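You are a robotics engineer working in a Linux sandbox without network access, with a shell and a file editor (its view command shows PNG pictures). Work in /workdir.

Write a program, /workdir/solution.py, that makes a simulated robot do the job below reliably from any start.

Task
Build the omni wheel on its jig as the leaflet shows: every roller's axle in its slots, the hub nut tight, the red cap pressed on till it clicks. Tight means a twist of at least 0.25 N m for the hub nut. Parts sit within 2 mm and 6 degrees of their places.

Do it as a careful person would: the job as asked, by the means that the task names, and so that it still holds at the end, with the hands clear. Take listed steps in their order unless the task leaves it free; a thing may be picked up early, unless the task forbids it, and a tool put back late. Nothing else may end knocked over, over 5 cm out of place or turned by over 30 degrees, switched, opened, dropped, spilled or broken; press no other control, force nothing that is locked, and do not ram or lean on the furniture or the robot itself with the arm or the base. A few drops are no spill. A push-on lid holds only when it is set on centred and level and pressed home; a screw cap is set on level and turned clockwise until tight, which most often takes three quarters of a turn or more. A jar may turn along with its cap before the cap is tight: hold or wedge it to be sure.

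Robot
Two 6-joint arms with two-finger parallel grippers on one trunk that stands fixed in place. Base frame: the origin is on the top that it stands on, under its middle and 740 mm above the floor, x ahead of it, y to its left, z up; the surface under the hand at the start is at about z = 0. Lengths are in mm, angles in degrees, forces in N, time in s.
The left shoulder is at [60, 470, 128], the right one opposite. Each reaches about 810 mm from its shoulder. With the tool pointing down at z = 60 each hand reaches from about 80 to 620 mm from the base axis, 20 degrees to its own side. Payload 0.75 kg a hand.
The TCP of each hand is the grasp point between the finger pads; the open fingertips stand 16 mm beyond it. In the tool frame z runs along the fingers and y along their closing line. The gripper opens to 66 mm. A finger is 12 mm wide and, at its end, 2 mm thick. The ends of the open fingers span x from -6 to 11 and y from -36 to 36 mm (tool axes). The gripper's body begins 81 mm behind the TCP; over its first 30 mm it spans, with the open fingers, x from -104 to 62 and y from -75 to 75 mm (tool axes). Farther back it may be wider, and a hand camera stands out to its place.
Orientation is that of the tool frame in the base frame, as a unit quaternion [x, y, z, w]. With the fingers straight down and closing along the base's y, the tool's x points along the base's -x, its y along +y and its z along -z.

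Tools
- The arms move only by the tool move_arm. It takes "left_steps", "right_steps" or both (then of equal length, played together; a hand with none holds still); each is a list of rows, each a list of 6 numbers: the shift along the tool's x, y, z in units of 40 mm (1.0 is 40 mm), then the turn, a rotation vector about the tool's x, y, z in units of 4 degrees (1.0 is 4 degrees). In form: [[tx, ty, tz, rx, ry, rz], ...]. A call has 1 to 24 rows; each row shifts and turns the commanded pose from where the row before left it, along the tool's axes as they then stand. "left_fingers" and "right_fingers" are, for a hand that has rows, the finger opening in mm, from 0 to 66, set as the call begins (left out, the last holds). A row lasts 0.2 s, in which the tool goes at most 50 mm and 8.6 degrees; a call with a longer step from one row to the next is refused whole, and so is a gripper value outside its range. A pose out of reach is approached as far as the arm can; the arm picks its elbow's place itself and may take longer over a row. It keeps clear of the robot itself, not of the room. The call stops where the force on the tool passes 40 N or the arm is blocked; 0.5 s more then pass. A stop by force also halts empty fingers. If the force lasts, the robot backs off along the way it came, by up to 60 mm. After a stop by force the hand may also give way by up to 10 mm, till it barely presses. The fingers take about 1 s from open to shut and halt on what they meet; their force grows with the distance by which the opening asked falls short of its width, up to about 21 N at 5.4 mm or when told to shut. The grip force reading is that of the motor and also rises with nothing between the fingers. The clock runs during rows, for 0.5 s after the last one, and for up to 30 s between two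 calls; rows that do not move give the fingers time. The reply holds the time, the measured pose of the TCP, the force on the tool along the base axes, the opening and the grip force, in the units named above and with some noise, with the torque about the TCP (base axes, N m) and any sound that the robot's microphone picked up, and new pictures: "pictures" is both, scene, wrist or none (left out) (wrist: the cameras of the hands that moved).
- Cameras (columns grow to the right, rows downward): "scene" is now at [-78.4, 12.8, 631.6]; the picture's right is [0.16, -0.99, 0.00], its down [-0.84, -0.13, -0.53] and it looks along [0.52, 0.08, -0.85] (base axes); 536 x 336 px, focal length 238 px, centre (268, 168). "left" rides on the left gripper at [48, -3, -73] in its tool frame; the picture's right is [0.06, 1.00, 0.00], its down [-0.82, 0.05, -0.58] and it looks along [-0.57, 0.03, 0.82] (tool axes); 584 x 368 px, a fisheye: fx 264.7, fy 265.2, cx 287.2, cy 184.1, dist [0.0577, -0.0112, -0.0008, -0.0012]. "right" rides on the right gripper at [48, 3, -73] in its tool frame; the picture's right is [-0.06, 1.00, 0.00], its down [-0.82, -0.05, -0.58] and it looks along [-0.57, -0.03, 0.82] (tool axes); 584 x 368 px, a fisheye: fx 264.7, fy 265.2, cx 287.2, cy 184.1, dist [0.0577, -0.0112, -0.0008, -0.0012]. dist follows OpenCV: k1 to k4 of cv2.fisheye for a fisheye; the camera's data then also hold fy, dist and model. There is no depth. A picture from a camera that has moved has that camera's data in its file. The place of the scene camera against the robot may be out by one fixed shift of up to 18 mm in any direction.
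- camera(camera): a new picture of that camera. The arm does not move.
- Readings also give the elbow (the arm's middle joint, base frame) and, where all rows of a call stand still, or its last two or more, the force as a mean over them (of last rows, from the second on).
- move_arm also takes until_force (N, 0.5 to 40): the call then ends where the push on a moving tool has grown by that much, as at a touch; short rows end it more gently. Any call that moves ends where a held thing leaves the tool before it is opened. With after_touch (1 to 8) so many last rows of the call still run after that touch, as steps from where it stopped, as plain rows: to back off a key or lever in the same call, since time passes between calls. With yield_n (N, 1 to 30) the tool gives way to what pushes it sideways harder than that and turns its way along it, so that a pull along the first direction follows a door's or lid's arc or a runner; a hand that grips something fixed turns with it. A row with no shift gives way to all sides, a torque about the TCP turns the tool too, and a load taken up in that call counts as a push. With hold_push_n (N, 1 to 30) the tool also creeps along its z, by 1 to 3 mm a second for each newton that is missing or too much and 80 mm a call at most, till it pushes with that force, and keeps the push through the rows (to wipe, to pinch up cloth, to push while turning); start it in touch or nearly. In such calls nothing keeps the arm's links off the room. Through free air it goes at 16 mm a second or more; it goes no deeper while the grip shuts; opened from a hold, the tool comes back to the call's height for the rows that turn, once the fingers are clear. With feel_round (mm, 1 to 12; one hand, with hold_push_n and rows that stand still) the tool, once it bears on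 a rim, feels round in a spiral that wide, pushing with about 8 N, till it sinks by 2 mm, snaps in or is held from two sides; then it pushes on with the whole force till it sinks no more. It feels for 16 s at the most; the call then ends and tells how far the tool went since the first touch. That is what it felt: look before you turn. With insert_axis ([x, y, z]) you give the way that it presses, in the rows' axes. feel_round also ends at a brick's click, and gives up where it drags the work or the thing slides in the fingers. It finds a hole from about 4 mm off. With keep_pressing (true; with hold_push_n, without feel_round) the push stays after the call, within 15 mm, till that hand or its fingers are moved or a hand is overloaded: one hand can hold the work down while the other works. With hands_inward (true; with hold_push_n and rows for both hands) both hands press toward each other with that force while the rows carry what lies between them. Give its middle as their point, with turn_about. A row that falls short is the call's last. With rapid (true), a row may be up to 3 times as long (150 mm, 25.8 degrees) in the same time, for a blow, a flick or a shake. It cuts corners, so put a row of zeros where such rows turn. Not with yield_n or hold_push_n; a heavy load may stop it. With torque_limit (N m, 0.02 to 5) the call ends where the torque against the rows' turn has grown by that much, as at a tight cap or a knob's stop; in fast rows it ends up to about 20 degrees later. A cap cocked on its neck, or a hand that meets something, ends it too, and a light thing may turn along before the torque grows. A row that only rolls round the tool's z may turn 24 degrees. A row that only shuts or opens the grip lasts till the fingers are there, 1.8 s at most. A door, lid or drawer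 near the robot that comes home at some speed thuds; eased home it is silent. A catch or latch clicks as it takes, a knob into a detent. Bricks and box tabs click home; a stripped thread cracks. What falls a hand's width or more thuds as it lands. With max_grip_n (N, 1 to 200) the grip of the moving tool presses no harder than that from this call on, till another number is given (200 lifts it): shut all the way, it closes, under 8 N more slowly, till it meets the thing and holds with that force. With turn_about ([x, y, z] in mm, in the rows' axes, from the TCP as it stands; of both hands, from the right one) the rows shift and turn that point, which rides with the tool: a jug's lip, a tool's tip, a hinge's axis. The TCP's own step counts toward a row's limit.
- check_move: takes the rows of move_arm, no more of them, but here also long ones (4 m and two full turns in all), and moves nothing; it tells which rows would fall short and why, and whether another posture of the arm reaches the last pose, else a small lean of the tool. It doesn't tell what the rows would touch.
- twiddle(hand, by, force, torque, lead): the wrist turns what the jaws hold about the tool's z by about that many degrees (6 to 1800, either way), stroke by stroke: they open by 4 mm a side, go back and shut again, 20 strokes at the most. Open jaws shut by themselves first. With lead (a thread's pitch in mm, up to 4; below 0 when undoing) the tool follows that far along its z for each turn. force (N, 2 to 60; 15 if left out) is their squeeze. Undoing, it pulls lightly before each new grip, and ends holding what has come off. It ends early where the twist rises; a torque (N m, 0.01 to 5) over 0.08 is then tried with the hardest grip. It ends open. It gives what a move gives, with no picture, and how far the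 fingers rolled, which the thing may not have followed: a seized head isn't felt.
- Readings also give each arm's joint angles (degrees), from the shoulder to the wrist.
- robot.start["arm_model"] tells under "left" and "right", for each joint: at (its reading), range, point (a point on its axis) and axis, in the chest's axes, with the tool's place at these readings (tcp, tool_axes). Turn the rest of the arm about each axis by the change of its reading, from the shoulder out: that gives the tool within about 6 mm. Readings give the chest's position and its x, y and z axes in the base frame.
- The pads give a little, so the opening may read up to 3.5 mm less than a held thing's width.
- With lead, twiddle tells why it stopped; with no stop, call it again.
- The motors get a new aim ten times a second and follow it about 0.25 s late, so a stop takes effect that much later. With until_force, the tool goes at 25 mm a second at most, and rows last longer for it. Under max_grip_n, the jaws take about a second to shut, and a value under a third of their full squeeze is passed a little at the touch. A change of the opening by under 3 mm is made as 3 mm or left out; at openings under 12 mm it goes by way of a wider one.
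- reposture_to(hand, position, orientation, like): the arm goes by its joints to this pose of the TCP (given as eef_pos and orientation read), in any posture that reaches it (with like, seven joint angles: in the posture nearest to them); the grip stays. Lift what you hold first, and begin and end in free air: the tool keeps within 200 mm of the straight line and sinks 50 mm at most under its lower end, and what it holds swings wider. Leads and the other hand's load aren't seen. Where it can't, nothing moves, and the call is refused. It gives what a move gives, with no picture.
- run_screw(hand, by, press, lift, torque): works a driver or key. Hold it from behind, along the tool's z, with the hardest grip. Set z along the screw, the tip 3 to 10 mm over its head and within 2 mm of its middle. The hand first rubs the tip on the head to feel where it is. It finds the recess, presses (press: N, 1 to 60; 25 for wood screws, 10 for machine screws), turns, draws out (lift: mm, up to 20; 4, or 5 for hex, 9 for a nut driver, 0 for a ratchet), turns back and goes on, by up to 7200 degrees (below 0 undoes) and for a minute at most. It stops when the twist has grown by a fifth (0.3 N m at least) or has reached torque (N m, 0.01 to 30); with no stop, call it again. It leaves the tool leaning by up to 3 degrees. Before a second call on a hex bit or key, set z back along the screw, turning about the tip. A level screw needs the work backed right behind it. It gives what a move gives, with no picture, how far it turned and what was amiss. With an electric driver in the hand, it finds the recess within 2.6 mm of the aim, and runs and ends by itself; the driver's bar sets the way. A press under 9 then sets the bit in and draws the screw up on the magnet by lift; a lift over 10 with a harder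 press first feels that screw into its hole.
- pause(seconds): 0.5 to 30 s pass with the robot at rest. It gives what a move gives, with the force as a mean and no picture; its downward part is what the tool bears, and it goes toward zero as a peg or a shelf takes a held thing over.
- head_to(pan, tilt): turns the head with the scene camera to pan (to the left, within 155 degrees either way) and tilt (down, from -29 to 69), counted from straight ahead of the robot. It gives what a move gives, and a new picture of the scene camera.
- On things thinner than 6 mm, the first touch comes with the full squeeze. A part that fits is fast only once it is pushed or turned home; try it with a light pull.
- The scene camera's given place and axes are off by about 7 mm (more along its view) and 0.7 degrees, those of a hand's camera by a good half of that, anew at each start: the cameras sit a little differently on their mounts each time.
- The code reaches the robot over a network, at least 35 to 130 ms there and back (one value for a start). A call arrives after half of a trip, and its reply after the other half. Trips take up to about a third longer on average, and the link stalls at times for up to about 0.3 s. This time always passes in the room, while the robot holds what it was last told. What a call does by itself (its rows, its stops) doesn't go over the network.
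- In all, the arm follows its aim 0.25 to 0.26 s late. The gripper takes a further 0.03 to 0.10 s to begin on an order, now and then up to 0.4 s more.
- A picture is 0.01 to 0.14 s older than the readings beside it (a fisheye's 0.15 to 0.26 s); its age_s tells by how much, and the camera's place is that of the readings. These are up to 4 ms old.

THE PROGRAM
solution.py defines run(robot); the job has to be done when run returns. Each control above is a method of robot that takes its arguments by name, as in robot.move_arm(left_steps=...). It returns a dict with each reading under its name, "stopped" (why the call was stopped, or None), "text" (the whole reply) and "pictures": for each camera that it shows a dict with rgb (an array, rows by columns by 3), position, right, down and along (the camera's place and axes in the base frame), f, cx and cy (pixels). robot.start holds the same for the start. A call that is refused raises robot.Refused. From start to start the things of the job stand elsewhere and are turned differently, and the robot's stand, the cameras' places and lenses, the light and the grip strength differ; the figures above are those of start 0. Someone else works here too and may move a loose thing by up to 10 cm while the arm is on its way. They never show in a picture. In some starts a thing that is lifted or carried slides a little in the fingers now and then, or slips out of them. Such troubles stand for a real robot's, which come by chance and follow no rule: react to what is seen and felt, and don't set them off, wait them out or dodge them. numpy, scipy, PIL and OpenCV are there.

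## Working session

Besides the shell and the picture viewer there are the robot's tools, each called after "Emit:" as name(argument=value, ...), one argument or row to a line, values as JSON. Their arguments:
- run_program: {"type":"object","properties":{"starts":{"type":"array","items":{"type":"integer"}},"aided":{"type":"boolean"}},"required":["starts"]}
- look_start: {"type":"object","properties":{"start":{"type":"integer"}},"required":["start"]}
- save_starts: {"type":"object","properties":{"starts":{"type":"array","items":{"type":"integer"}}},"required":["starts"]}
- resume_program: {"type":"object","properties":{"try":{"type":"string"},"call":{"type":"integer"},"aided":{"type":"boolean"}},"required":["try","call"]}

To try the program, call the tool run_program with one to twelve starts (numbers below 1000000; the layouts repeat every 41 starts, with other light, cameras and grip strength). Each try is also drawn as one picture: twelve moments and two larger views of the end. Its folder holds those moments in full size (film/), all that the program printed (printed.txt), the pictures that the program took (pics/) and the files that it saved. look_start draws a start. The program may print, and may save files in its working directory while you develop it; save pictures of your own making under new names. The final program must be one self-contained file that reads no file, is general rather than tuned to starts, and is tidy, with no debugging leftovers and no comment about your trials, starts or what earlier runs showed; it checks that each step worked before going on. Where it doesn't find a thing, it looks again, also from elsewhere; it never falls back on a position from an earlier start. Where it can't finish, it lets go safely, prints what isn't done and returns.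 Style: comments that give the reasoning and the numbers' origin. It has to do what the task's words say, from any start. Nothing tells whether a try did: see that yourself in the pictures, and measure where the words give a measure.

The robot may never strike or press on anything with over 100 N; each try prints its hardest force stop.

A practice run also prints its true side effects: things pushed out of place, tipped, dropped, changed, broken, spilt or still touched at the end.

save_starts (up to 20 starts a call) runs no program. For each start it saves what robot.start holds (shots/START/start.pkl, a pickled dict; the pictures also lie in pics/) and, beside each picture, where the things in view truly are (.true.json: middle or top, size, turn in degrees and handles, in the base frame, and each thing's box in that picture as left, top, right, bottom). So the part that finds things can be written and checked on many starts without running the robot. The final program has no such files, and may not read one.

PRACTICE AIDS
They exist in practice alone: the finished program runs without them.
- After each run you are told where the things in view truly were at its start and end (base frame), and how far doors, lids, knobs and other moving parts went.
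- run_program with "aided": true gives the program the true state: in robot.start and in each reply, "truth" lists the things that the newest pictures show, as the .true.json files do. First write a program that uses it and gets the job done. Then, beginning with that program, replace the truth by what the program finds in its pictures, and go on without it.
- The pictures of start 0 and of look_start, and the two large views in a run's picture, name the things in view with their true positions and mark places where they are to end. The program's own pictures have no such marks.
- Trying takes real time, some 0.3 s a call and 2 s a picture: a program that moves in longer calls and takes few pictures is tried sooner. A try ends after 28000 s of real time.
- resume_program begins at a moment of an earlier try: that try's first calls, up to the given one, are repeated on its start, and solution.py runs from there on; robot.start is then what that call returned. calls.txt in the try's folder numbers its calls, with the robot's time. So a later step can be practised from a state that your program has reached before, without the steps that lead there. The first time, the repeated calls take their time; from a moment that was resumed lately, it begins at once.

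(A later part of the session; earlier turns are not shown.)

```bash
cd /workdir && ls && wc -l src/*.py && cat build.sh && cat hook.py | head -120
```

```text
__pycache__
an1.py
an2.py
an3.py
base.py
build.sh
core.py
crop.py
dbg.py
dev.py
e.py
e1.py
e10.py
e11.py
e12.py
e13.py
e14.py
e2.py
e3.py
e4.py
e5.py
e6.py
e7.py
e8.py
e9.py
ed.py
ex.py
f1.pkl
f1.py
f2.pkl
f2.py
f3.py
f4.pkl
f4.py
f5.py
f6.py
f7.py
f8.py
f9.py
g1.pkl
g1.py
g10.py
g2.py
g3.py
g4.py
g5.py
g6.py
g7.py
g8.py
g9.py
geo.py
h1.py
h10.py
h2.py
h3.py
h4.py
h4b.py
h5.py
h6.py
h7.py
h8.py
h9.py
hook.py
k1.py
k2.py
k3.py
k4.py
k5.py
k6.py
kin.py
lay.py
lg.py
m.png
mm.py
mont.py
pics
plot.py
probe5.py
runs
sd.sh
shots
sm.sh
solution.py
src
src_bak_025
src_bak_034
start0
t.py
t1.py
t2.py
t3.py
t4.py
trk.py
up.py
v
  100 src/s0_head.py
  297 src/s1_shapes.py
  165 src/s2_fit.py
  325 src/s3_arm.py
  240 src/s4_see.py
  178 src/s5_plan.py
  645 src/s6_job.py
 1950 total
#!/bin/bash
# ./build.sh [extra files]  -> solution.py ; core.py is the same without extras
cd /workdir; cat src/s?_*.py > core.py; cat core.py "$@" > solution.py; python3 -m py_compile solution.py


# ---- development hooks ----
import traceback, functools
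OUT = open('out.txt', 'w'); SPY = [None]; NS = [0]
def P(*a): print(f'[{SPY[0].n} {SPY[0].t:.0f}s]', *a, file=OUT, flush=True)
def print(*a, **k): builtins.print(*a, **k) if k else (P('SAY', *a))
def save(pic, *items):
    NS[0] += 1; cv2.imwrite(f'd{NS[0]:03d}.jpg', draw(pic, items), [cv2.IMWRITE_JPEG_QUALITY, 80]); return f'd{NS[0]}'
KN = {'rubber roller': 'roller', 'middle plate': 'middle', 'cover plate': 'cover', 'hub nut': 'nut', 'thread cap': 'cap', 'roller rack': 'rack', 'hub plate': 'hub'}
def true_near(kind, p):
    L = [t for t in SPY[0].truth if KN.get(t['name']) == kind]
    if not L: return None
    t = min(L, key=lambda t: np.linalg.norm(np.array(t['centre']) - p)); return t['centre'], t['yaw'], t['tilt']
def hook(cls, name, after=None, before=None):
    f = getattr(cls, name)
    @functools.wraps(f)
    def g(*a, **k):
        if before: before(*a, **k)
        r = f(*a, **k)
        if after: after(r, *a, **k)
        return r
    setattr(cls, name, g)
LAST = {}
def _fit(r, pic, shape, *a, **k): LAST.setdefault('fits', []).append((shape, r))
hook(Picture, 'fit', _fit)
def _clear(*a, **k): LAST['fits'] = []; LAST['t'] = time.process_time()
def _wheel(r, job, arm, pic, *a, **k):
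    sh, f = LAST['fits'][0]
    P('   wheel', arm.side[0], round(f.score, 2), f.count, 'NONE' if r is None else twist(inv(job.hub) @ r), 'yaw', round(heading(job.hub) % 360, 1), save(pic, (sh, f.pose if r is None else r)) if r is None or SAVE else '')
hook(Job, 'see_wheel', _wheel, _clear)
def _load0(job, arm, pic): _clear(); LAST['held'] = arm.held.copy()
def _load(r, job, arm, pic):
    f = max((f for _, f in LAST['fits']), key=lambda f: f.score); d = twist(inv(LAST['held']) @ arm.held)
    P('   held', arm.opening, round(f.score, 2), f.count, d, save(pic, (arm.load.shape, f.pose)) if SAVE or f.score < .7 or abs(d).max() > 3 else '')
hook(Job, 'see_load', _load, _load0)
def _choose(r, job, things, seats):
    if r is None: return P('NO CHOICE', [twist(t.pose) for t in things])
    arm, g, way = r; T = way.place.pose @ way.turn @ inv(g.held)
    P('CHOOSE', way.place.kind, arm.side, twist(way.place.pose)[[0, 1, 2, 5]], 'grip', [x is g for x in GRIPS[way.place.kind]].index(True), 'cost', round(way.cost, 2), 'lean', round(180 - tilt(T)), 'of', len(things), 'cpu', round(time.process_time() - LAST['t'], 1))
hook(Job, 'choose', _choose, _clear)
hook(Job, 'take', lambda r, job, arm, g, way: P(' took', r, arm.opening))
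hook(Job, 'drag', lambda r, j, t: P(' dragged', twist(t.pose)), lambda j, t: P('SHOVE', twist(t.pose)))
hook(Job, 'peek', None, lambda j, t: P('PEEK', t.kind, twist(t.pose)))
hook(Job, 'tighten', None, lambda *a: P('TIGHTEN')); hook(Job, 'search', None, lambda j, k: P('SEARCH', k)); hook(Job, 'inspect', None, lambda j, a, s: P('INSPECT', s[0].kind, len(s)))
hook(Job, 'set_down', lambda r, job, arm: P(' set down', twist(job.table.things[-1].pose)))
hook(Job, 'build_in', None, lambda job, arm, way: P(' build', twist(way.place.pose)[:3], 'cost', round(way.cost, 2), 'q', arm.joints_for(job.hub @ way.place.pose @ way.turn @ inv(arm.held))))
def _sink(r, arm, *a, **k): P('   sink left', round(r, 1), arm.reply[arm.side + '_force'])
hook(Arm, 'sink', _sink)
def _settle0(arm, *a, **k): LAST['n'] = SPY[0].n
def _settle(r, arm, goal, allowed, point=FINGERTIP, **k): P('   settle', SPY[0].n - LAST['n'], apply(arm.tool, point) - apply(goal, point), rotvec(arm.tool[:3, :3] @ goal[:3, :3].T))
hook(Arm, 'settle', _settle, _settle0)
hook(Job, 'lower', lambda r, job, arm, goal: P('   lowered', twist(inv(goal) @ arm.tool @ arm.held), arm.reply[arm.side + '_force']))
hook(Job, 'press', lambda r, job, arm, *a: P('   pressed', arm.clicked, arm.reply[arm.side + '_force'], true_near('cap', arm.tool[:3, 3])))
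def _look(r, arm): LAST['pic'] = r
hook(Arm, 'look', _look)
def _measure(fits, job, arm, seats):
    for seat, f in zip(seats, fits): P('  SEAT', seat.kind, seated(f, seat), round(f.score, 2), f.count, twist(inv(seat.pose) @ f.pose), true_near(seat.kind, (job.hub @ f.pose)[:3, 3]))
    if SAVE or not all(seated(f, s) for s, f in zip(seats, fits)): P('    ', save(LAST['pic'], *[(s.shape, job.hub @ f.pose, [(job.table.wheel(s), job.hub, .3)]) for s, f in zip(seats, fits)]))
hook(Job, 'measure', _measure)
def _roll(r, arm, angle): LAST.setdefault('tw', []).append(round(r, 2))
hook(Arm, 'roll', _roll)
def _fingers(r, arm, op):
    if LAST.get('tw') and op > 0: P('   twists', len(LAST['tw']), LAST['tw'][:3], LAST['tw'][-9:], 'q6', round(arm.q[5])); LAST['tw'] = []
hook(Arm, 'set_fingers', _fingers)
def _thing(kind, T): return Thing(kind, T)
Thing.__reduce__ = lambda t: (_thing, (t.kind, t.pose), {k: v for k, v in t.__dict__.items() if k != 'shape'})
def _step(job):
    for a in job.arms: a.reply = {k: v for k, v in a.reply.items() if k != 'pictures'}
    dump(job, f'job{SPY[0].n}.pkl')
hook(Job, 'step', None, _step); hook(Job, 'recover', None, _step)
def _spot0(tab, pic, kinds, *a): LAST['old'] = {id(t): (t, t.pose.copy()) for t in tab.things}
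def _spot(r, tab, pic, kinds, *a):
    new = [t for t in tab.things if id(t) not in LAST['old']]; gone = [t for t, _ in LAST['old'].values() if t not in tab.things]
    if new or gone: P('   spot', *[f'+{t.kind}{t.pose[:2, 3].round()}' for t in new], *[f'-{t.kind}{t.pose[:2, 3].round()}' for t in gone], save(pic, *[(t.shape, t.pose) for t in new + gone]) if gone else '')
hook(Table, 'spot', _spot, _spot0)
hook(Table, 'spot_fallen', lambda r, tab, pic, kind: P('   fallen', kind, [(twist(t.pose), round(tilt(t.pose)), save(pic, (t.shape, t.pose))) for t in tab.of(kind)], round(time.process_time() - LAST['t'], 1)), _clear)
hook(Job, 'begin', lambda r, job: P('BEGUN', job.calibration.state[30:], sorted(t.kind for t in job.table.things)))
DROPS = dict(middle=2, cover=2, nut=2, cap=1)
RNG = np.random.default_rng()
_travel = Job.travel
def travel(job, arm, goal, fingers=None):
    k = arm.load and arm.load.kind
    if k and DROPS.get(k, 0) > 0 and job.aimed is not None and (k != 'roller' or RNG.random() < .3):
        DROPS[k] -= 1
        path = route(arm, job.room(), goal, arm.opening); f = RNG.uniform(.05, .8); n = max(1, int(f * len(path)))
        arm.follow(path[:n], free=False); at = (arm.tool @ arm.held)[:3, 3]
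        arm.follow(path[n:n + 2], free=False, fingers=min(OPEN, arm.opening + 9)); arm.set_fingers(0)
        P('SAY DROP', k, round(f, 2), at.round())
        raise Trouble('dropped')
    return _travel(job, arm, goal, fingers)
Job.travel = travel
def _rec(r, job):
    P('SAY truth', [(KN[t['name']], t['centre'], t['tilt']) for t in SPY[0].truth if t['name'] in KN and KN[t['name']] in ('middle', 'cover', 'nut', 'cap') and (t['tilt'] > 3 or 22 < t['centre'][2] < 60)])
hook(Job, 'recover', _rec)
SAVE = False
RESUME = None
_run = run
def run(robot):
    SPY[0] = Spy(robot)
    try:
        if RESUME:
            job = load(RESUME); job.table.berth = stand_shape([a.shoulder for a in job.arms], True); job.robot = SPY[0]; job.__dict__.setdefault('tried', []); SPY[0].n = int(RESUME.split('job')[-1][:-4])
            for a in job.arms: a.robot = SPY[0]
            job.work(); job.finish()
        else: _run(SPY[0])
    except Exception: P(traceback.format_exc()); builtins.print(traceback.format_exc()[-600:])
    finally: savelog(); P('END cpu', round(time.process_time()))
```

```bash
cd /workdir && cat src/s4_see.py
```

```text
# ---------------------------------------------------------------------------------------------
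# Finding things
# ---------------------------------------------------------------------------------------------

AREA = (-90, 680), (-640, 640)      # x and y of the table, as far as a hand can pick from it
CELL = 2.                           # mm a pixel, in the views from above

# How a kind looks. rest: its origin's height when it lies on the table; plane: the height of the
# outline that is searched for; turns: those to try; face: points on its upper faces; colour: the
# measured ranges, widened, of brightness against the table, red over green and blue over green;
# doubt: how far a fit may move it; least: the score that true fits reach and false ones don't.
Looks = namedtuple('Looks', 'rest plane turns face colour doubt least')
ARMS = np.r_[polar(32, FIVE + 36), polar(54, FIVE + 36)]
LOOKS = dict(
    leaflet=Looks(0, 0, (), None, None, (12, 12, 3, 1, 1, 3), .7),
    hub=Looks(0, HUB_TOP, range(0, 72, 6), level(-ARMS, HUB_TOP),
              ((0, 1), (.8, 1.2), (.8, 1.3)), (10, 10, 8, 2, 2, 8), .65),
    rack=Looks(0, 20, range(0, 180, 3), np.array([(x, y, 20) for x in range(-112, 113, 25) for y in (-27, 27)]),
               ((.7, 9), (.85, 1.2), (.8, 1.2)), (8, 8, 3, 1, 1, 3), .7),
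    middle=Looks(0, 27, range(0, 72, 6), level(ARMS, 27), ((.4, 2), (1.2, 9), (0, .9)), (6, 6, 3, 2, 2, 8), .65),
    cover=Looks(0, 8, range(0, 72, 6), level(ARMS, 8), ((.3, 2), (0, .9), (1.3, 9)), (6, 6, 3, 2, 2, 8), .65),
    nut=Looks(0, 12, [0], polar(12, range(0, 360, 45), 12),
              ((.65, 9), (.88, 1.15), (.8, 1.2)), (6, 6, 3, 2, 2, .01), .7),
    roller=Looks(12.5, 12.5, range(0, 180, 15), np.array([(x, y, 8) for x in (-12, -4, 4, 12) for y in (-3, 3)]),
                 ((0, .72), (.8, 1.2), (.8, 1.2)), (6, 6, 3, .01, 4, 12), .72),
    cap=Looks(0, 11, [0], polar(3, range(0, 360, 90), 13), ((.3, 2), (1.6, 9), (.8, 1.3)), (6, 6, 3, 2, 2, .01), .55))

# For a part that has fallen: the weights of log red, green and blue that bring out its colour, and
# slants at which it may lie, 18 degrees apart.
HUES = dict(middle=(1, 0, -1), cover=(-1, 0, 1), cap=(1, -2, 1))
SLANTS = [pose(0, 0, 0, *polar(slant, 360 * k / count))
          for slant, count in ((0, 1), (18, 6), (36, 12), (54, 16), (72, 18), (90, 20)) for k in range(count)]


def coloured(picture, kind, T, blockers=()):
    """Whether a thing at T would be in view and have its kind's colour."""
    face = apply(T, LOOKS[kind].face)
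    around = level(T[:3, 3] + polar(SHAPES[kind].radius + 12, range(0, 360, 15)), 0)
    red, green, blue = colour = np.median(picture.colours(face), 0)
    seen = colour.mean() / np.percentile(picture.colours(around).mean(1), 80), red / green, blue / green
    return (all(low < value < high for value, (low, high) in zip(seen, LOOKS[kind].colour))
            and picture.shows(face, blockers).mean() > .35)


@cache
def templates(kind):
    """A kind's outline from straight above, as a grain kernel for each of its turns."""
    shape, looks, eye = SHAPES[kind], LOOKS[kind], np.array([0, 0, 5000.])
    edges = shape.edges(eye)
    edges = edges[(abs(edges[:, 2] + looks.rest - looks.plane) < 3) & (abs(edges[:, 5]) < .5)]
    edges = edges[~shape.hides(edges[:, :3], eye)]
    half = int(np.hypot(edges[:, 0], edges[:, 1]).max() / CELL) + 1
    kernels = np.zeros((len(looks.turns), 2 * half + 1, 2 * half + 1, 2), np.float32)
    for kernel, turn in zip(kernels, looks.turns):
        u, v = np.round(apply(pose(rz=turn), edges[:, :3])[:, :2].T / CELL).astype(int) + half
        np.add.at(kernel, (v, u), doubled(apply(pose(rz=turn + 90), edges[:, 3:])[:, :2]) / len(edges))
    return kernels


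def from_above(picture, image, z, blockers=()):
    """A grid of points on a level, what an image of this picture has at them, and which are in view."""
    eye = picture.camera[:3, 3]
    span = 1.4 * (eye[2] - z) + 20              # beyond 55 degrees from straight down it is too skewed
    xs, ys = (np.arange(max(low, at - span), min(high, at + span), CELL) for (low, high), at in zip(AREA, eye))
    points = np.stack(np.broadcast_arrays(xs, ys[:, None], z), -1)
    view = cv2.remap(image, picture.pixels(points).astype(np.float32), None, cv2.INTER_LINEAR)
    coarse = points[1::3, 1::3]
    shown = picture.shows(coarse.reshape(-1, 3), blockers).reshape(coarse.shape[:2]).astype(np.float32)
    return points, view, cv2.resize(shown, view.shape[1::-1])


def candidates(picture, kind, most, blockers=(), base=0.):
    """The poses, on a level at height base, at which the view from above looks most like a kind."""
    looks = LOOKS[kind]
    points, view, shown = from_above(picture, picture.linear, base + looks.plane)
    grain = grain_of(view) * shown[..., None]
    match = np.array([sum(cv2.filter2D(grain[..., k], -1, kernel[..., k], borderType=cv2.BORDER_CONSTANT)
                          for k in (0, 1)) for kernel in templates(kind)])
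    best = match.max(0)
    rows, columns = np.nonzero((best == cv2.dilate(best, np.ones((7, 7)))) & (best > .2))
    peaks = sorted(zip(rows, columns), key=lambda peak: -best[peak])[:400]
    poses = (pose(*points[v, u, :2], base + looks.rest, rz=looks.turns[match[:, v, u].argmax()]) for v, u in peaks)
    return list(islice((T for T in poses if coloured(picture, kind, T, blockers)), most))


def blot(picture, kind, blockers):
    """The point, 30 mm over the table, in line with which a kind's hue stands out; or None."""
    points, view, shown = from_above(picture, picture.rgb, 30., blockers)
    hue = np.log(view + 15.) @ HUES[kind]
    hue = np.clip((hue - np.median(hue)) / .3 - 1, 0, 1) * shown        # the table's hue varies by under .3
    hue = cv2.GaussianBlur(hue, (0, 0), SHAPES[kind].radius / 2 / CELL)
    return points.reshape(-1, 3)[hue.argmax()] if hue.max() > .25 else None


def tumbled(picture, kind, point, bases, blockers):
    """The fit, if any, of a part that lies at any slant in line with a point, on one of these heights."""
    shape, looks, eye, seeds = SHAPES[kind], LOOKS[kind], picture.camera[:3, 3], []
    for slant in SLANTS:
        middle, lowest = apply(slant, (0, 0, looks.plane)), apply(slant, shape.skin)[:, 2].min()
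        for base in bases:
            origin = eye + (point - eye) * (base - lowest + middle[2] - eye[2]) / (point[2] - eye[2]) - middle
            seeds += [picture.match(shape, pose(*origin) @ slant @ pose(rz=turn), 24) for turn in looks.turns[::2]]
    doubt = 8, 8, 12, 10, 10, looks.doubt[5]
    fits = [picture.fit(shape, T, doubt, (6, 4, 4, 2.5, 1.5, 1, .8), blockers)
            for _, T in sorted(seeds, key=lambda seed: -seed[0])[:20]]
    # Among so many tries, false fits score higher than they do elsewhere.
    return sorted((fit for fit in fits if fit.score > looks.least + .1 and fit.count > 4 * shape.radius
                   and coloured(picture, kind, fit.pose, blockers)), key=lambda fit: -fit.score)[:1]


def grounded(picture, T, z):
    """A pose moved along the line of sight to height z, and set level."""
    eye, sight = picture.camera[:3, 3], T[:3, 3] - picture.camera[:3, 3]
    return pose(*eye + sight * (z - eye[2]) / sight[2], rz=heading(T))


def recognise(picture, kind, seeds, blockers=(), credit=0., **options):
    """The true fits of a kind that come from these first guesses, the best first."""
    looks = LOOKS[kind]
    fits = [picture.fit(SHAPES[kind], T, looks.doubt, blockers=blockers, **options) for T in seeds]
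    return sorted((fit for fit in fits if fit.score > looks.least - credit and fit.count > 50
                   and (looks.colour is None or coloured(picture, kind, fit.pose, blockers))), key=lambda f: -f.score)


def find_hub(picture):
    """The hub repeats every 72 degrees; its jig tells these turns apart."""
    return recognise(picture, 'hub', [T @ pose(rz=turn) for T in candidates(picture, 'hub', 3) for turn in FIVE])


def find_leaflet(picture):
    """It stands at the table's far side, facing the robot."""
    guesses = (pose(x, y, rz=turn) for x in range(380, 600, 50) for y in range(-200, 201, 80) for turn in (-8, 8))
    seeds = [grounded(picture, picture.slide(SHAPES['leaflet'], T, 24), 0) for T in guesses]
    return recognise(picture, 'leaflet', seeds, widths=(8, 6, 4, 2.5, 1.5, 1, .8))


class Thing:
    def __init__(self, kind, T):
        self.kind, self.shape, self.pose = kind, SHAPES[kind], T
        self.failures = 0                       # tries to take it
        self.misses = 0                         # pictures in a row that should have shown it
        self.seen_from = np.inf                 # how far off the camera was that placed it

    @property
    def propped(self):
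        """Whether it lies on something else than the table alone, by more than a fit is out."""
        return bool(self.pose[2, 3] > LOOKS[self.kind].rest + 7 or tilt(self.pose) > 7)


class Table:
    """Where things stand: the robot's own stand, the wheel as far as it is built, and the rest."""

    def __init__(self, calibration, shoulders):
        self.calibration = calibration
        self.stand, self.berth = stand_shape(shoulders), stand_shape(shoulders, berth=True)
        self.things = []                        # in the base frame
        self.built = []                         # in the hub's frame

    def of(self, *kinds):
        return [thing for thing in self.things if thing.kind in kinds]

    def wheel(self, without=None):
        """Only the hub and the plates give it edges: the jig and the small parts have play."""
        shape = Shape().add(HUB, pose()).add(JIG, pose(), edges=False)
        for part in self.built:
            if part is not without:
                shape.add(part.shape, part.pose, edges=part.kind in ('middle', 'cover'))
        return shape

    def obstacles(self, but=None):
        """What a hand has to keep clear of."""
        return ([(self.berth, pose()), (self.wheel(), self.calibration.hub)]
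                + [(thing.shape, thing.pose) for thing in self.things if thing is not but])

    def blockers(self, thing_kind):
        """What may hide a kind. The leaflet is grown the most, for it has pictures of all the parts."""
        large = self.of(*{'leaflet', 'rack', 'middle', 'cover'} - {thing_kind})
        return ([(self.stand, pose(), 0), (self.wheel(), self.calibration.hub, 0)]
                + [(thing.shape, thing.pose, 12 * (thing.kind == 'leaflet')) for thing in large])

    def merge(self, kind, fits, picture):
        """Take in the fits of one picture, and give the things that they are of."""
        seen = []
        spacing = max(24, SHAPES[kind].radius)  # no two of a kind lie closer than this
        for fit in fits:
            same = [thing for thing in self.of(kind) if apart(thing.pose, fit.pose) < spacing]
            if not same:
                same = [Thing(kind, fit.pose)]
                self.things += same
            if any(thing in seen for thing in same):
                continue
            thing = min(same, key=lambda thing: apart(thing.pose, fit.pose))
            seen.append(thing)
            # From afar a place is up to 10 mm out; that must not spoil one measured from near by.
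            distance = np.linalg.norm((fit.pose - picture.camera)[:3, 3])
            if distance < max(230, 1.1 * thing.seen_from) or apart(thing.pose, fit.pose) > 12:
                turns = dict(roller=(0, 180), rack=(0, 180), middle=FIVE, cover=FIVE).get(kind, [0])
                turn = min(turns, key=lambda t: abs(wrap(heading(fit.pose) + t - heading(thing.pose))))
                thing.pose, thing.seen_from = fit.pose @ pose(rz=turn), distance
        return seen

    def buried(self, kind, T, blockers):
        """Whether a thing at T would be inside something else. Only the wheel's place is sure."""
        skin = apply(inv(self.calibration.hub) @ T, SHAPES[kind].skin)
        return (self.wheel().distance(skin).min() < -4
                or any(shape.distance(apply(inv(at) @ T, LOOKS[kind].face)).min() < 0 for shape, at, _ in blockers))

    def spot(self, picture, kinds, sought=None):
        """Bring the table up to date from a hand's picture, which may be meant to show one thing.
        Of the parts, only these kinds are loose."""
        for kind in ('leaflet', 'rack', 'middle', 'cover', 'nut', 'roller', 'cap'):     # the large hide the small
            looks, blockers, fits = LOOKS[kind], self.blockers(kind), []
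            for thing in self.of(kind):         # where a thing is known to be, a poorer fit will do
                flat = pose(*thing.pose[:2, 3], looks.rest, rz=heading(thing.pose))
                for T in [flat] + [thing.pose] * thing.propped:
                    seeds = [T, picture.slide(thing.shape, T, 12, blockers)]
                    fits += recognise(picture, kind, seeds, blockers, credit=.1 * (kind in kinds), prior=T)
            if kind in kinds:
                seeds = candidates(picture, kind, 16 if kind == 'roller' else 3, blockers)
                # A thing that is half hidden, or at the picture's rim, shows too little to be placed.
                fits += [fit for fit in recognise(picture, kind, seeds, blockers)
                         if np.sqrt(fit.spread[:2, :2].trace()) < 5 and not self.buried(kind, fit.pose, blockers)
                         and picture.shows(apply(fit.pose, looks.face), blockers).mean() > .65]
            seen = self.merge(kind, sorted(fits, key=lambda fit: -fit.score), picture)
            for thing in self.of(kind) if kind in kinds else ():
                in_view = thing is sought or (apart(thing.pose, picture.camera) < picture.camera[2, 3]
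                                              and picture.shows(apply(thing.pose, looks.face), blockers).all())
                thing.misses = 0 if thing in seen else thing.misses + in_view
                if thing.misses > 1 or self.buried(kind, thing.pose, blockers):
                    self.things.remove(thing)

    def spot_fallen(self, picture, kind):
        """Look for a missing part that may lie askew, against or on other things."""
        hub = self.calibration.hub
        point = blot(picture, kind, [(thing.shape, thing.pose, 12) for thing in self.of('leaflet')])
        if point is not None:
            bases = range(0, 100 if apart(pose(*point), hub) < 100 else 40, 20)     # the racks are 20 mm high
            self.merge(kind, tumbled(picture, kind, point, bases, [(self.wheel(), hub, -1)]), picture)
```

```bash
cd /workdir && cat src/s6_job.py | head -330
```

```text
# ---------------------------------------------------------------------------------------------
# The job
# ---------------------------------------------------------------------------------------------

COVER_SEAT = HUB_TOP + MIDDLE_TOP
THREAD_START = 101.8        # the nut slides down the stud this far before its thread takes
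NUT_SEAT = COVER_SEAT + 18.5
THREAD_PITCH = 1.5
CAP_SEAT = 106.3

# The heights over its seat from which a part comes straight down, and at which it has to enter
# something: a roller's barrel goes between two arms, then its axle into their slots; the plates
# go over the post, and the cover then over the middle plate's boss; nut and cap go over the stud.
CLEAR = dict(roller=32, middle=78, cover=51, nut=32, cap=27)
GATES = dict(roller=(11.4, 4.5), middle=(45,), cover=(9,), nut=(STUD_TOP - THREAD_START,), cap=(STUD_TOP - CAP_SEAT,))

RELAY = 5.                  # the cost of setting a part down and taking it anew
NEAR_WHEEL = 125.           # closer to its axis, the grown wheel is in the way of a grasp


def stages():
    """The parts' seats in the hub's frame, in the leaflet's order."""
    def rollers(turn, face):
        return [Thing('roller', pose(*polar(SLOT_RADIUS, a, face - AXLE_DEPTH), rz=a + 90)) for a in turn + FIVE]

    return [('the lower rollers', rollers(36, HUB_TOP)),
            ('the middle plate', [Thing('middle', pose(z=HUB_TOP))]),
            ('the upper rollers', rollers(0, COVER_SEAT)),
            ('the cover plate', [Thing('cover', pose(z=COVER_SEAT))]),
            ('the hub nut', [Thing('nut', pose(z=THREAD_START))]),
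            ('the red cap', [Thing('cap', pose(z=CAP_SEAT))])]


class Job:
    def __init__(self, robot):
        self.robot, self.calibration = robot, Calibration()
        self.arms = [Arm(robot, side, self.calibration) for side in SIDES]
        self.table = Table(self.calibration, [arm.shoulder for arm in self.arms])
        self.stages = stages()
        self.busy = None                        # the arm that is not parked
        self.aimed = None                       # the seat that its load is on the way to
        self.tried = []                         # the tool poses of all grasps
        self.surveys = 0
        self.inspected = False                  # whether all rollers were seen in their slots since the last change
        self.tight = False                      # whether the nut has borne its twist
        self.clicked = False                    # whether the cap has been heard to click

    @property
    def hub(self):
        return self.calibration.hub

    @property
    def loose(self):
        """The kinds of which some are not built in yet."""
        return {seat.kind for _, seats in self.stages for seat in seats if seat not in self.table.built}

    @property
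    def wanted(self):
        """The kind that comes next."""
        return next((seat.kind for _, seats in self.stages for seat in seats if seat not in self.table.built), None)

    @property
    def near_arm(self):
        return min(self.arms, key=lambda arm: np.hypot(*(arm.shoulder - self.hub[:3, 3])[:2]))

    def room(self, target=None):
        """All that is in a hand's way; a thing that is to be taken shows best where the table is."""
        if target is None:
            return Room(self.table.obstacles())
        floor = min(apply(target.pose, target.shape.skin)[:, 2].min(), 4)
        return Room(self.table.obstacles(but=target), floor, tilt(target.pose) > 15, self.tried)

    # ----- moving about -----

    def travel(self, arm, goal, fingers=None):
        if self.busy not in (None, arm):
            self.park(self.busy)
        self.busy = arm
        if arm.lost:
            arm.resync()
        arm.follow(route(arm, self.room(), goal, max(arm.opening, fingers or 0)), fingers=fingers)

    def park(self, arm):
        """Out to the side, where it is clear of the other arm and of the scene camera's view."""
        self.travel(arm, downward(arm.shoulder[0] + 220, arm.shoulder[1], 260), OPEN)
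        self.busy = None

    def over_wheel(self, arm, z, yaw, pitch=0., roll=0.):
        """Hold the empty hand over the wheel; an arm that has far to reach leans it outward."""
        away = (self.hub[:3, 3] - arm.shoulder)[:2]
        bearing, lean = np.degrees(np.arctan2(away[1], away[0])), max(0, np.hypot(*away) - 480) / 5
        T = downward(*self.hub[:2, 3], z, bearing + yaw, pitch, roll) @ pose(x=15)
        for extra in range(0, 30, 3):
            goal = placed(T[:3, 3], rot(polar(-lean - extra, bearing + 90)) @ T[:3, :3])
            if arm.slack(goal) > 2:
                break
        self.travel(arm, goal, OPEN)

    # ----- looking -----

    def look_round(self, arm, sought=None):
        picture = arm.look()
        self.table.spot(picture, self.loose, sought)
        if self.wanted in HUES and not self.table.of(self.wanted):
            self.table.spot_fallen(picture, self.wanted)
        return picture

    def see_wheel(self, arm, picture, reach=8, blockers=(), without=None):
        """Calibrate on the wheel, and give its pose as this picture shows it."""
        wheel = self.table.wheel(without)
        fit = picture.fit(wheel, picture.slide(wheel, self.hub, reach, blockers), (5, 5, 5, 3, 3, 3), blockers=blockers)
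        # With fewer edge points in view, a fit is worth less than the calibration that there is.
        if fit.count > 120 and fit.score > .5 and arm.learn_from(picture, fit, lambda: self.hub):
            return picture.fit(wheel, fit.pose, (1, 1, 1, .5, .5, 1), (1.5, 1, .8), blockers, prior=self.hub).pose
        return None

    def see_load(self, arm, picture):
        """Measure how the part lies in the fingers: it may have slid there."""
        if arm.opening < EMPTY:
            raise Trouble(f'the {arm.load.kind} has left the fingers')
        shape, looks, expected = arm.load.shape, LOOKS[arm.load.kind], arm.tool @ arm.held
        blockers = [(self.table.wheel(), self.hub, -1)]
        doubt = np.where(np.array(looks.doubt) < 1, .01, (2, 2, 2, 3, 3, 3))
        fit = picture.fit(shape, expected, doubt, blockers=blockers)
        if fit.score < .75:
            seeds = [arm.tool @ pose(*FINGERTIP, ry=swing) @ pose(*(0, 0, slip) - FINGERTIP) @ arm.held
                     for swing in (-10, 0, 10) for slip in (0, 4)]
            fit = max([fit] + [picture.fit(shape, picture.slide(shape, T, 16), 2 * doubt, blockers=blockers) for T in seeds],
                      key=lambda fit: fit.score)
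        if fit.score < .45:
            raise Trouble(f'the {arm.load.kind} is not seen in the fingers')
        arm.held = inv(arm.tool) @ fit.pose

    def sight(self, arm):
        """Measure the part in the fingers and the wheel in one picture; gives the wheel's pose."""
        picture = arm.look()
        self.see_load(arm, picture)
        seen = inv(picture.camera) @ arm.tool @ arm.held
        picture.blockers.append((arm.load.shape, arm.tool @ arm.held, 1.5))
        wheel = self.see_wheel(arm, picture)
        arm.held = arm.camera @ seen
        return self.hub if wheel is None else wheel

    def see_scene(self):
        """The scene camera's picture and the hub in it, from other head turns if need be."""
        pan, down = self.robot.start['head pan, tilt']
        for turn in (0, 15, -15):
            reply = self.robot.head_to(pan=pan + turn, tilt=down) if turn else self.robot.camera(camera='scene')
            picture = Picture(reply['pictures']['scene'])
            for fit in find_hub(picture):
                return picture, fit.pose
        raise Trouble('the hub plate is not to be seen')

    def calibrate(self, arm):
        """Four views of the hub, with the wrist turned far between them, tell the joints apart."""
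        pictures, views = [], [(215, 0), (170, 80, 8, 10), (165, -80, 12, -8), (160, 0, 25)]
        for view in views + [(z + 25, yaw + 30) for z, yaw, *_ in views]:
            self.over_wheel(arm, *view)
            picture = arm.look()
            if pictures:
                known = self.see_wheel(arm, picture, 40) is not None
            else:
                fits = [fit for fit in find_hub(picture) if abs(wrap(heading(fit.pose) - heading(self.hub))) < 20]
                known = fits and arm.learn_from(picture, fits[0], lambda: self.hub)
            pictures += [picture] * bool(known)
            if len(pictures) == len(views):
                return pictures
        raise Trouble(f'the {arm.side} hand does not see the hub plate')

    def survey(self, arm):
        """Look over an arm's half of the table; each time from other places."""
        side, n = np.sign(arm.shoulder[1]), self.surveys
        y, yaw = [(260, 0), (130, -25), (380, 20)][n % 3]
        for x, pitch in ((190, 22), (190, 3), (270, 0), (370, -4)):
            self.travel(arm, downward(x, side * y, 275 - 25 * (n // 3 % 2), side * yaw, pitch), OPEN)
            self.look_round(arm)

    def begin(self):
        """Calibrate both arms, and find what stands on the table."""
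        self.calibration.forget()
        self.table.things.clear()
        for arm in self.arms:
            self.park(arm)
            arm.resync()
            if not any(arm.find_fingers() for _ in range(3)):
                raise Trouble(f'the {arm.side} hand does not see its fingers')
        scene, hub = self.see_scene()
        self.calibration.state[30:] = *hub[:2, 3], heading(hub)
        for arm in self.arms:
            pictures = self.calibrate(arm)
            if not self.table.things:           # the hub now shows how far off the scene camera is
                scene.move_to(pose(*self.hub[:3, 3] - hub[:3, 3]) @ scene.camera)
                self.table.merge('leaflet', find_leaflet(scene)[:1], scene)
                self.table.merge('rack', recognise(scene, 'rack', candidates(scene, 'rack', 4)), scene)
            for picture in pictures:
                self.table.spot(picture, self.loose)
            self.survey(arm)
        self.surveys += 1

    # ----- taking and leaving parts -----

    def choose(self, things, seats):
        """The cheapest arm, grip and way to take one of these things, on to one of the seats, if any."""
        best, least, room = None, np.inf, self.room()
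        for arm in self.arms:
            for grip in GRIPS[things[0].kind]:
                onward = easiest(arm, room, seats, grip.held, grip.after, self.hub, RELAY).cost
                for thing in things:
                    # What lies near the wheel comes first, for it gets harder to reach as the wheel grows.
                    cost = (grip.cost + min(onward, RELAY) + 2 * thing.failures + .3 * (arm is not self.busy)
                            - np.interp(apart(thing.pose, self.hub), (NEAR_WHEEL, 200), (6, 0)))
                    if cost < least:
                        way = easiest(arm, self.room(thing), [thing], grip.held, grip.before, bound=least - cost)
                        if cost + way.cost < least:
                            least, best = cost + way.cost, (arm, grip, way)
        return best

    def peek(self, thing):
        """Look at a thing from close by: it, or what hems it in, may not lie quite where it seemed."""
        first = thing.failures % len(VIEWS)     # each time from another slant
        for held in VIEWS[first:] + VIEWS[:first]:
            way, arm = min(((easiest(arm, self.room(), [Thing('cap', pose(*thing.pose[:3, 3]))], held, OPEN), arm)
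                            for arm in self.arms), key=lambda view: view[0].cost)
            if way is not NO_WAY:
                self.travel(arm, way.place.pose @ way.turn @ inv(held), OPEN)
                return self.look_round(arm, thing)

    def drag(self, thing):
        """Roll a roller away from what it lies against, under the fingertips. They come down 3 mm behind
        its top and go on for 30 mm, which takes it half as far."""
        room = self.room(thing)
        side = max((1, -1), key=lambda m: room.gap(thing.shape, raised(thing.pose @ pose(y=9 * m), 5), 15))
        tops = [Thing(thing.kind, thing.pose @ pose(along, -3 * side, 13)) for along in (0, 6, -6)]
        way, arm, grip = min(((easiest(arm, room, tops, grip.held, grip.before), arm, grip)
                              for arm in self.arms for grip in TOUCHES), key=lambda option: option[0].cost)
        if way is not NO_WAY:                   # the nearly shut fingers hide it, so this is done blind
            goal, across = way.place.pose @ way.turn @ inv(grip.held), side * thing.pose[:3, 1]
            back = approach(room, goal, grip.before)[1]
            self.travel(arm, pose(*60 * back) @ raised(goal, HOVER), grip.before)
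            arm.descend(goal)
            arm.follow([arm.joints_for(pose(*far * across) @ raised(arm.tool, -depth))
                        for far, depth in [(0, 2), (0, 4)] + [(far, 5) for far in range(0, 31, 2)]], free=False)
            thing.pose = pose(*15 * across) @ thing.pose
            arm.glide(pose(*32 * back) @ raised(arm.tool, HOVER), 6)
        self.peek(thing)

    def reach(self, arm, grip, way):
        """Bring the open fingers round a thing, and give the direction that they came from; or None
        where a closer look shows that the plan does not hold."""
        thing = way.place

        def grasp():
            return thing.pose @ way.turn @ inv(grip.held)

        room, thing.misses = self.room(thing), 0
        back = approach(room, grasp(), grip.before)[1]
        for far in (60, 18):
            planned = grasp()
            if far == 60:
                self.travel(arm, pose(*far * back) @ room.over(planned), grip.before)
            else:
                arm.glide(pose(*far * back) @ room.over(planned), 12)
            self.look_round(arm, thing)
            if thing.misses and far == 18:      # someone may have moved it just now
                self.look_round(arm, thing)
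            if (thing not in self.table.things or apart(planned, grasp()) > 3 + far / 2.5
                    or strain(arm, grasp()) + crowding(self.room(thing), grasp(), grip.before) > way.cost + 3):
                return None
        self.tried.append(grasp())
        if (arm.advance if room.askew else arm.descend)(grasp()) > 2.5:
            raise Trouble(f'the fingers do not get down to the {thing.kind}')
        return back

    def take(self, arm, grip, way):
        """Pick a thing up; gives whether it was where it was thought to be."""
        thing, back = way.place, self.reach(arm, grip, way)
        if back is None:
            return False
        arm.set_fingers(0)
        self.table.things.remove(thing)
        if not grip.width - 5 < arm.opening < grip.width + 3:
            raise Trouble(f'the fingers have not got the {thing.kind}')
        arm.load, arm.grip, arm.held = thing, grip, inv(arm.tool) @ thing.pose @ way.turn
        arm.held[1, 3] = 0                      # the fingers centre it
        self.lift_off(arm)
        arm.glide(pose(*32 * back) @ raised(arm.tool, HOVER), 8)
        self.see_load(arm, arm.look())
        return True

    def lift_off(self, arm):
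        """A load that is on the post or the stud has to come straight up, till it is clear of them."""
        load = arm.tool @ arm.held
        if apart(load, self.hub) < 12 and load[2, 3] < STUD_TOP + 5:
            arm.glide(raised(arm.tool, STUD_TOP + 8 - load[2, 3]), 3)

    def leave(self, arm):
        """Open the fingers and draw them straight up."""
        arm.relax()
        arm.set_fingers(arm.grip.after)
        arm.load = None
        arm.glide(raised(arm.tool, 38), 5)

    def free_spots(self, arm):
        """Places on the table for the part in the hand, which the arm nearer the wheel reaches too."""
        thing = arm.load
        spots = np.array([(x, y, 10.) for x in range(80, 460, 20) for y in range(-360, 361, 20)])
        clear = np.min([shape.distance(apply(inv(T), spots)) for shape, T in self.table.obstacles()], 0)
        clear = np.minimum(clear - thing.shape.radius, np.hypot(*(spots - self.hub[:3, 3])[:, :2].T) - NEAR_WHEEL + 30)
        cost = 4 * np.maximum(0, 45 - clear) + .1 * np.hypot(*(spots - arm.tool[:3, 3])[:, :2].T)
        for user in (arm, self.near_arm):
            cost += np.maximum(0, abs(np.hypot(*(spots - user.shoulder)[:, :2].T) - 380) - 90)
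        turns = range(0, 180, 30) if thing.kind == 'roller' else [0]
        return [Thing(thing.kind, pose(x, y, LOOKS[thing.kind].rest, rz=turn))
                for x, y, _ in spots[np.argsort(np.where(clear > 8, cost, np.inf))[:4]] for turn in turns]

    def set_down(self, arm):
        """Lay the part in the hand on a free spot of the table."""
        thing = arm.load
        # Fingers that reach down to the part's underside may touch the table.
        way = easiest(arm, self.room(), self.free_spots(arm), arm.held, arm.grip.before, pose(z=5))
        if way is NO_WAY:
            raise Trouble(f'there is no room for the {thing.kind}')
        goal = way.place.pose @ way.turn @ inv(arm.held)
        self.travel(arm, raised(goal, 45))
        arm.glide(arm.swung(goal, HOVER), 8)
        arm.sink(apply(goal, FINGERTIP)[2] - 2)         # here the table's height is sure to 2 mm
        self.leave(arm)
        thing.pose = way.place.pose
        self.table.things.append(thing)
        self.look_round(arm)
```

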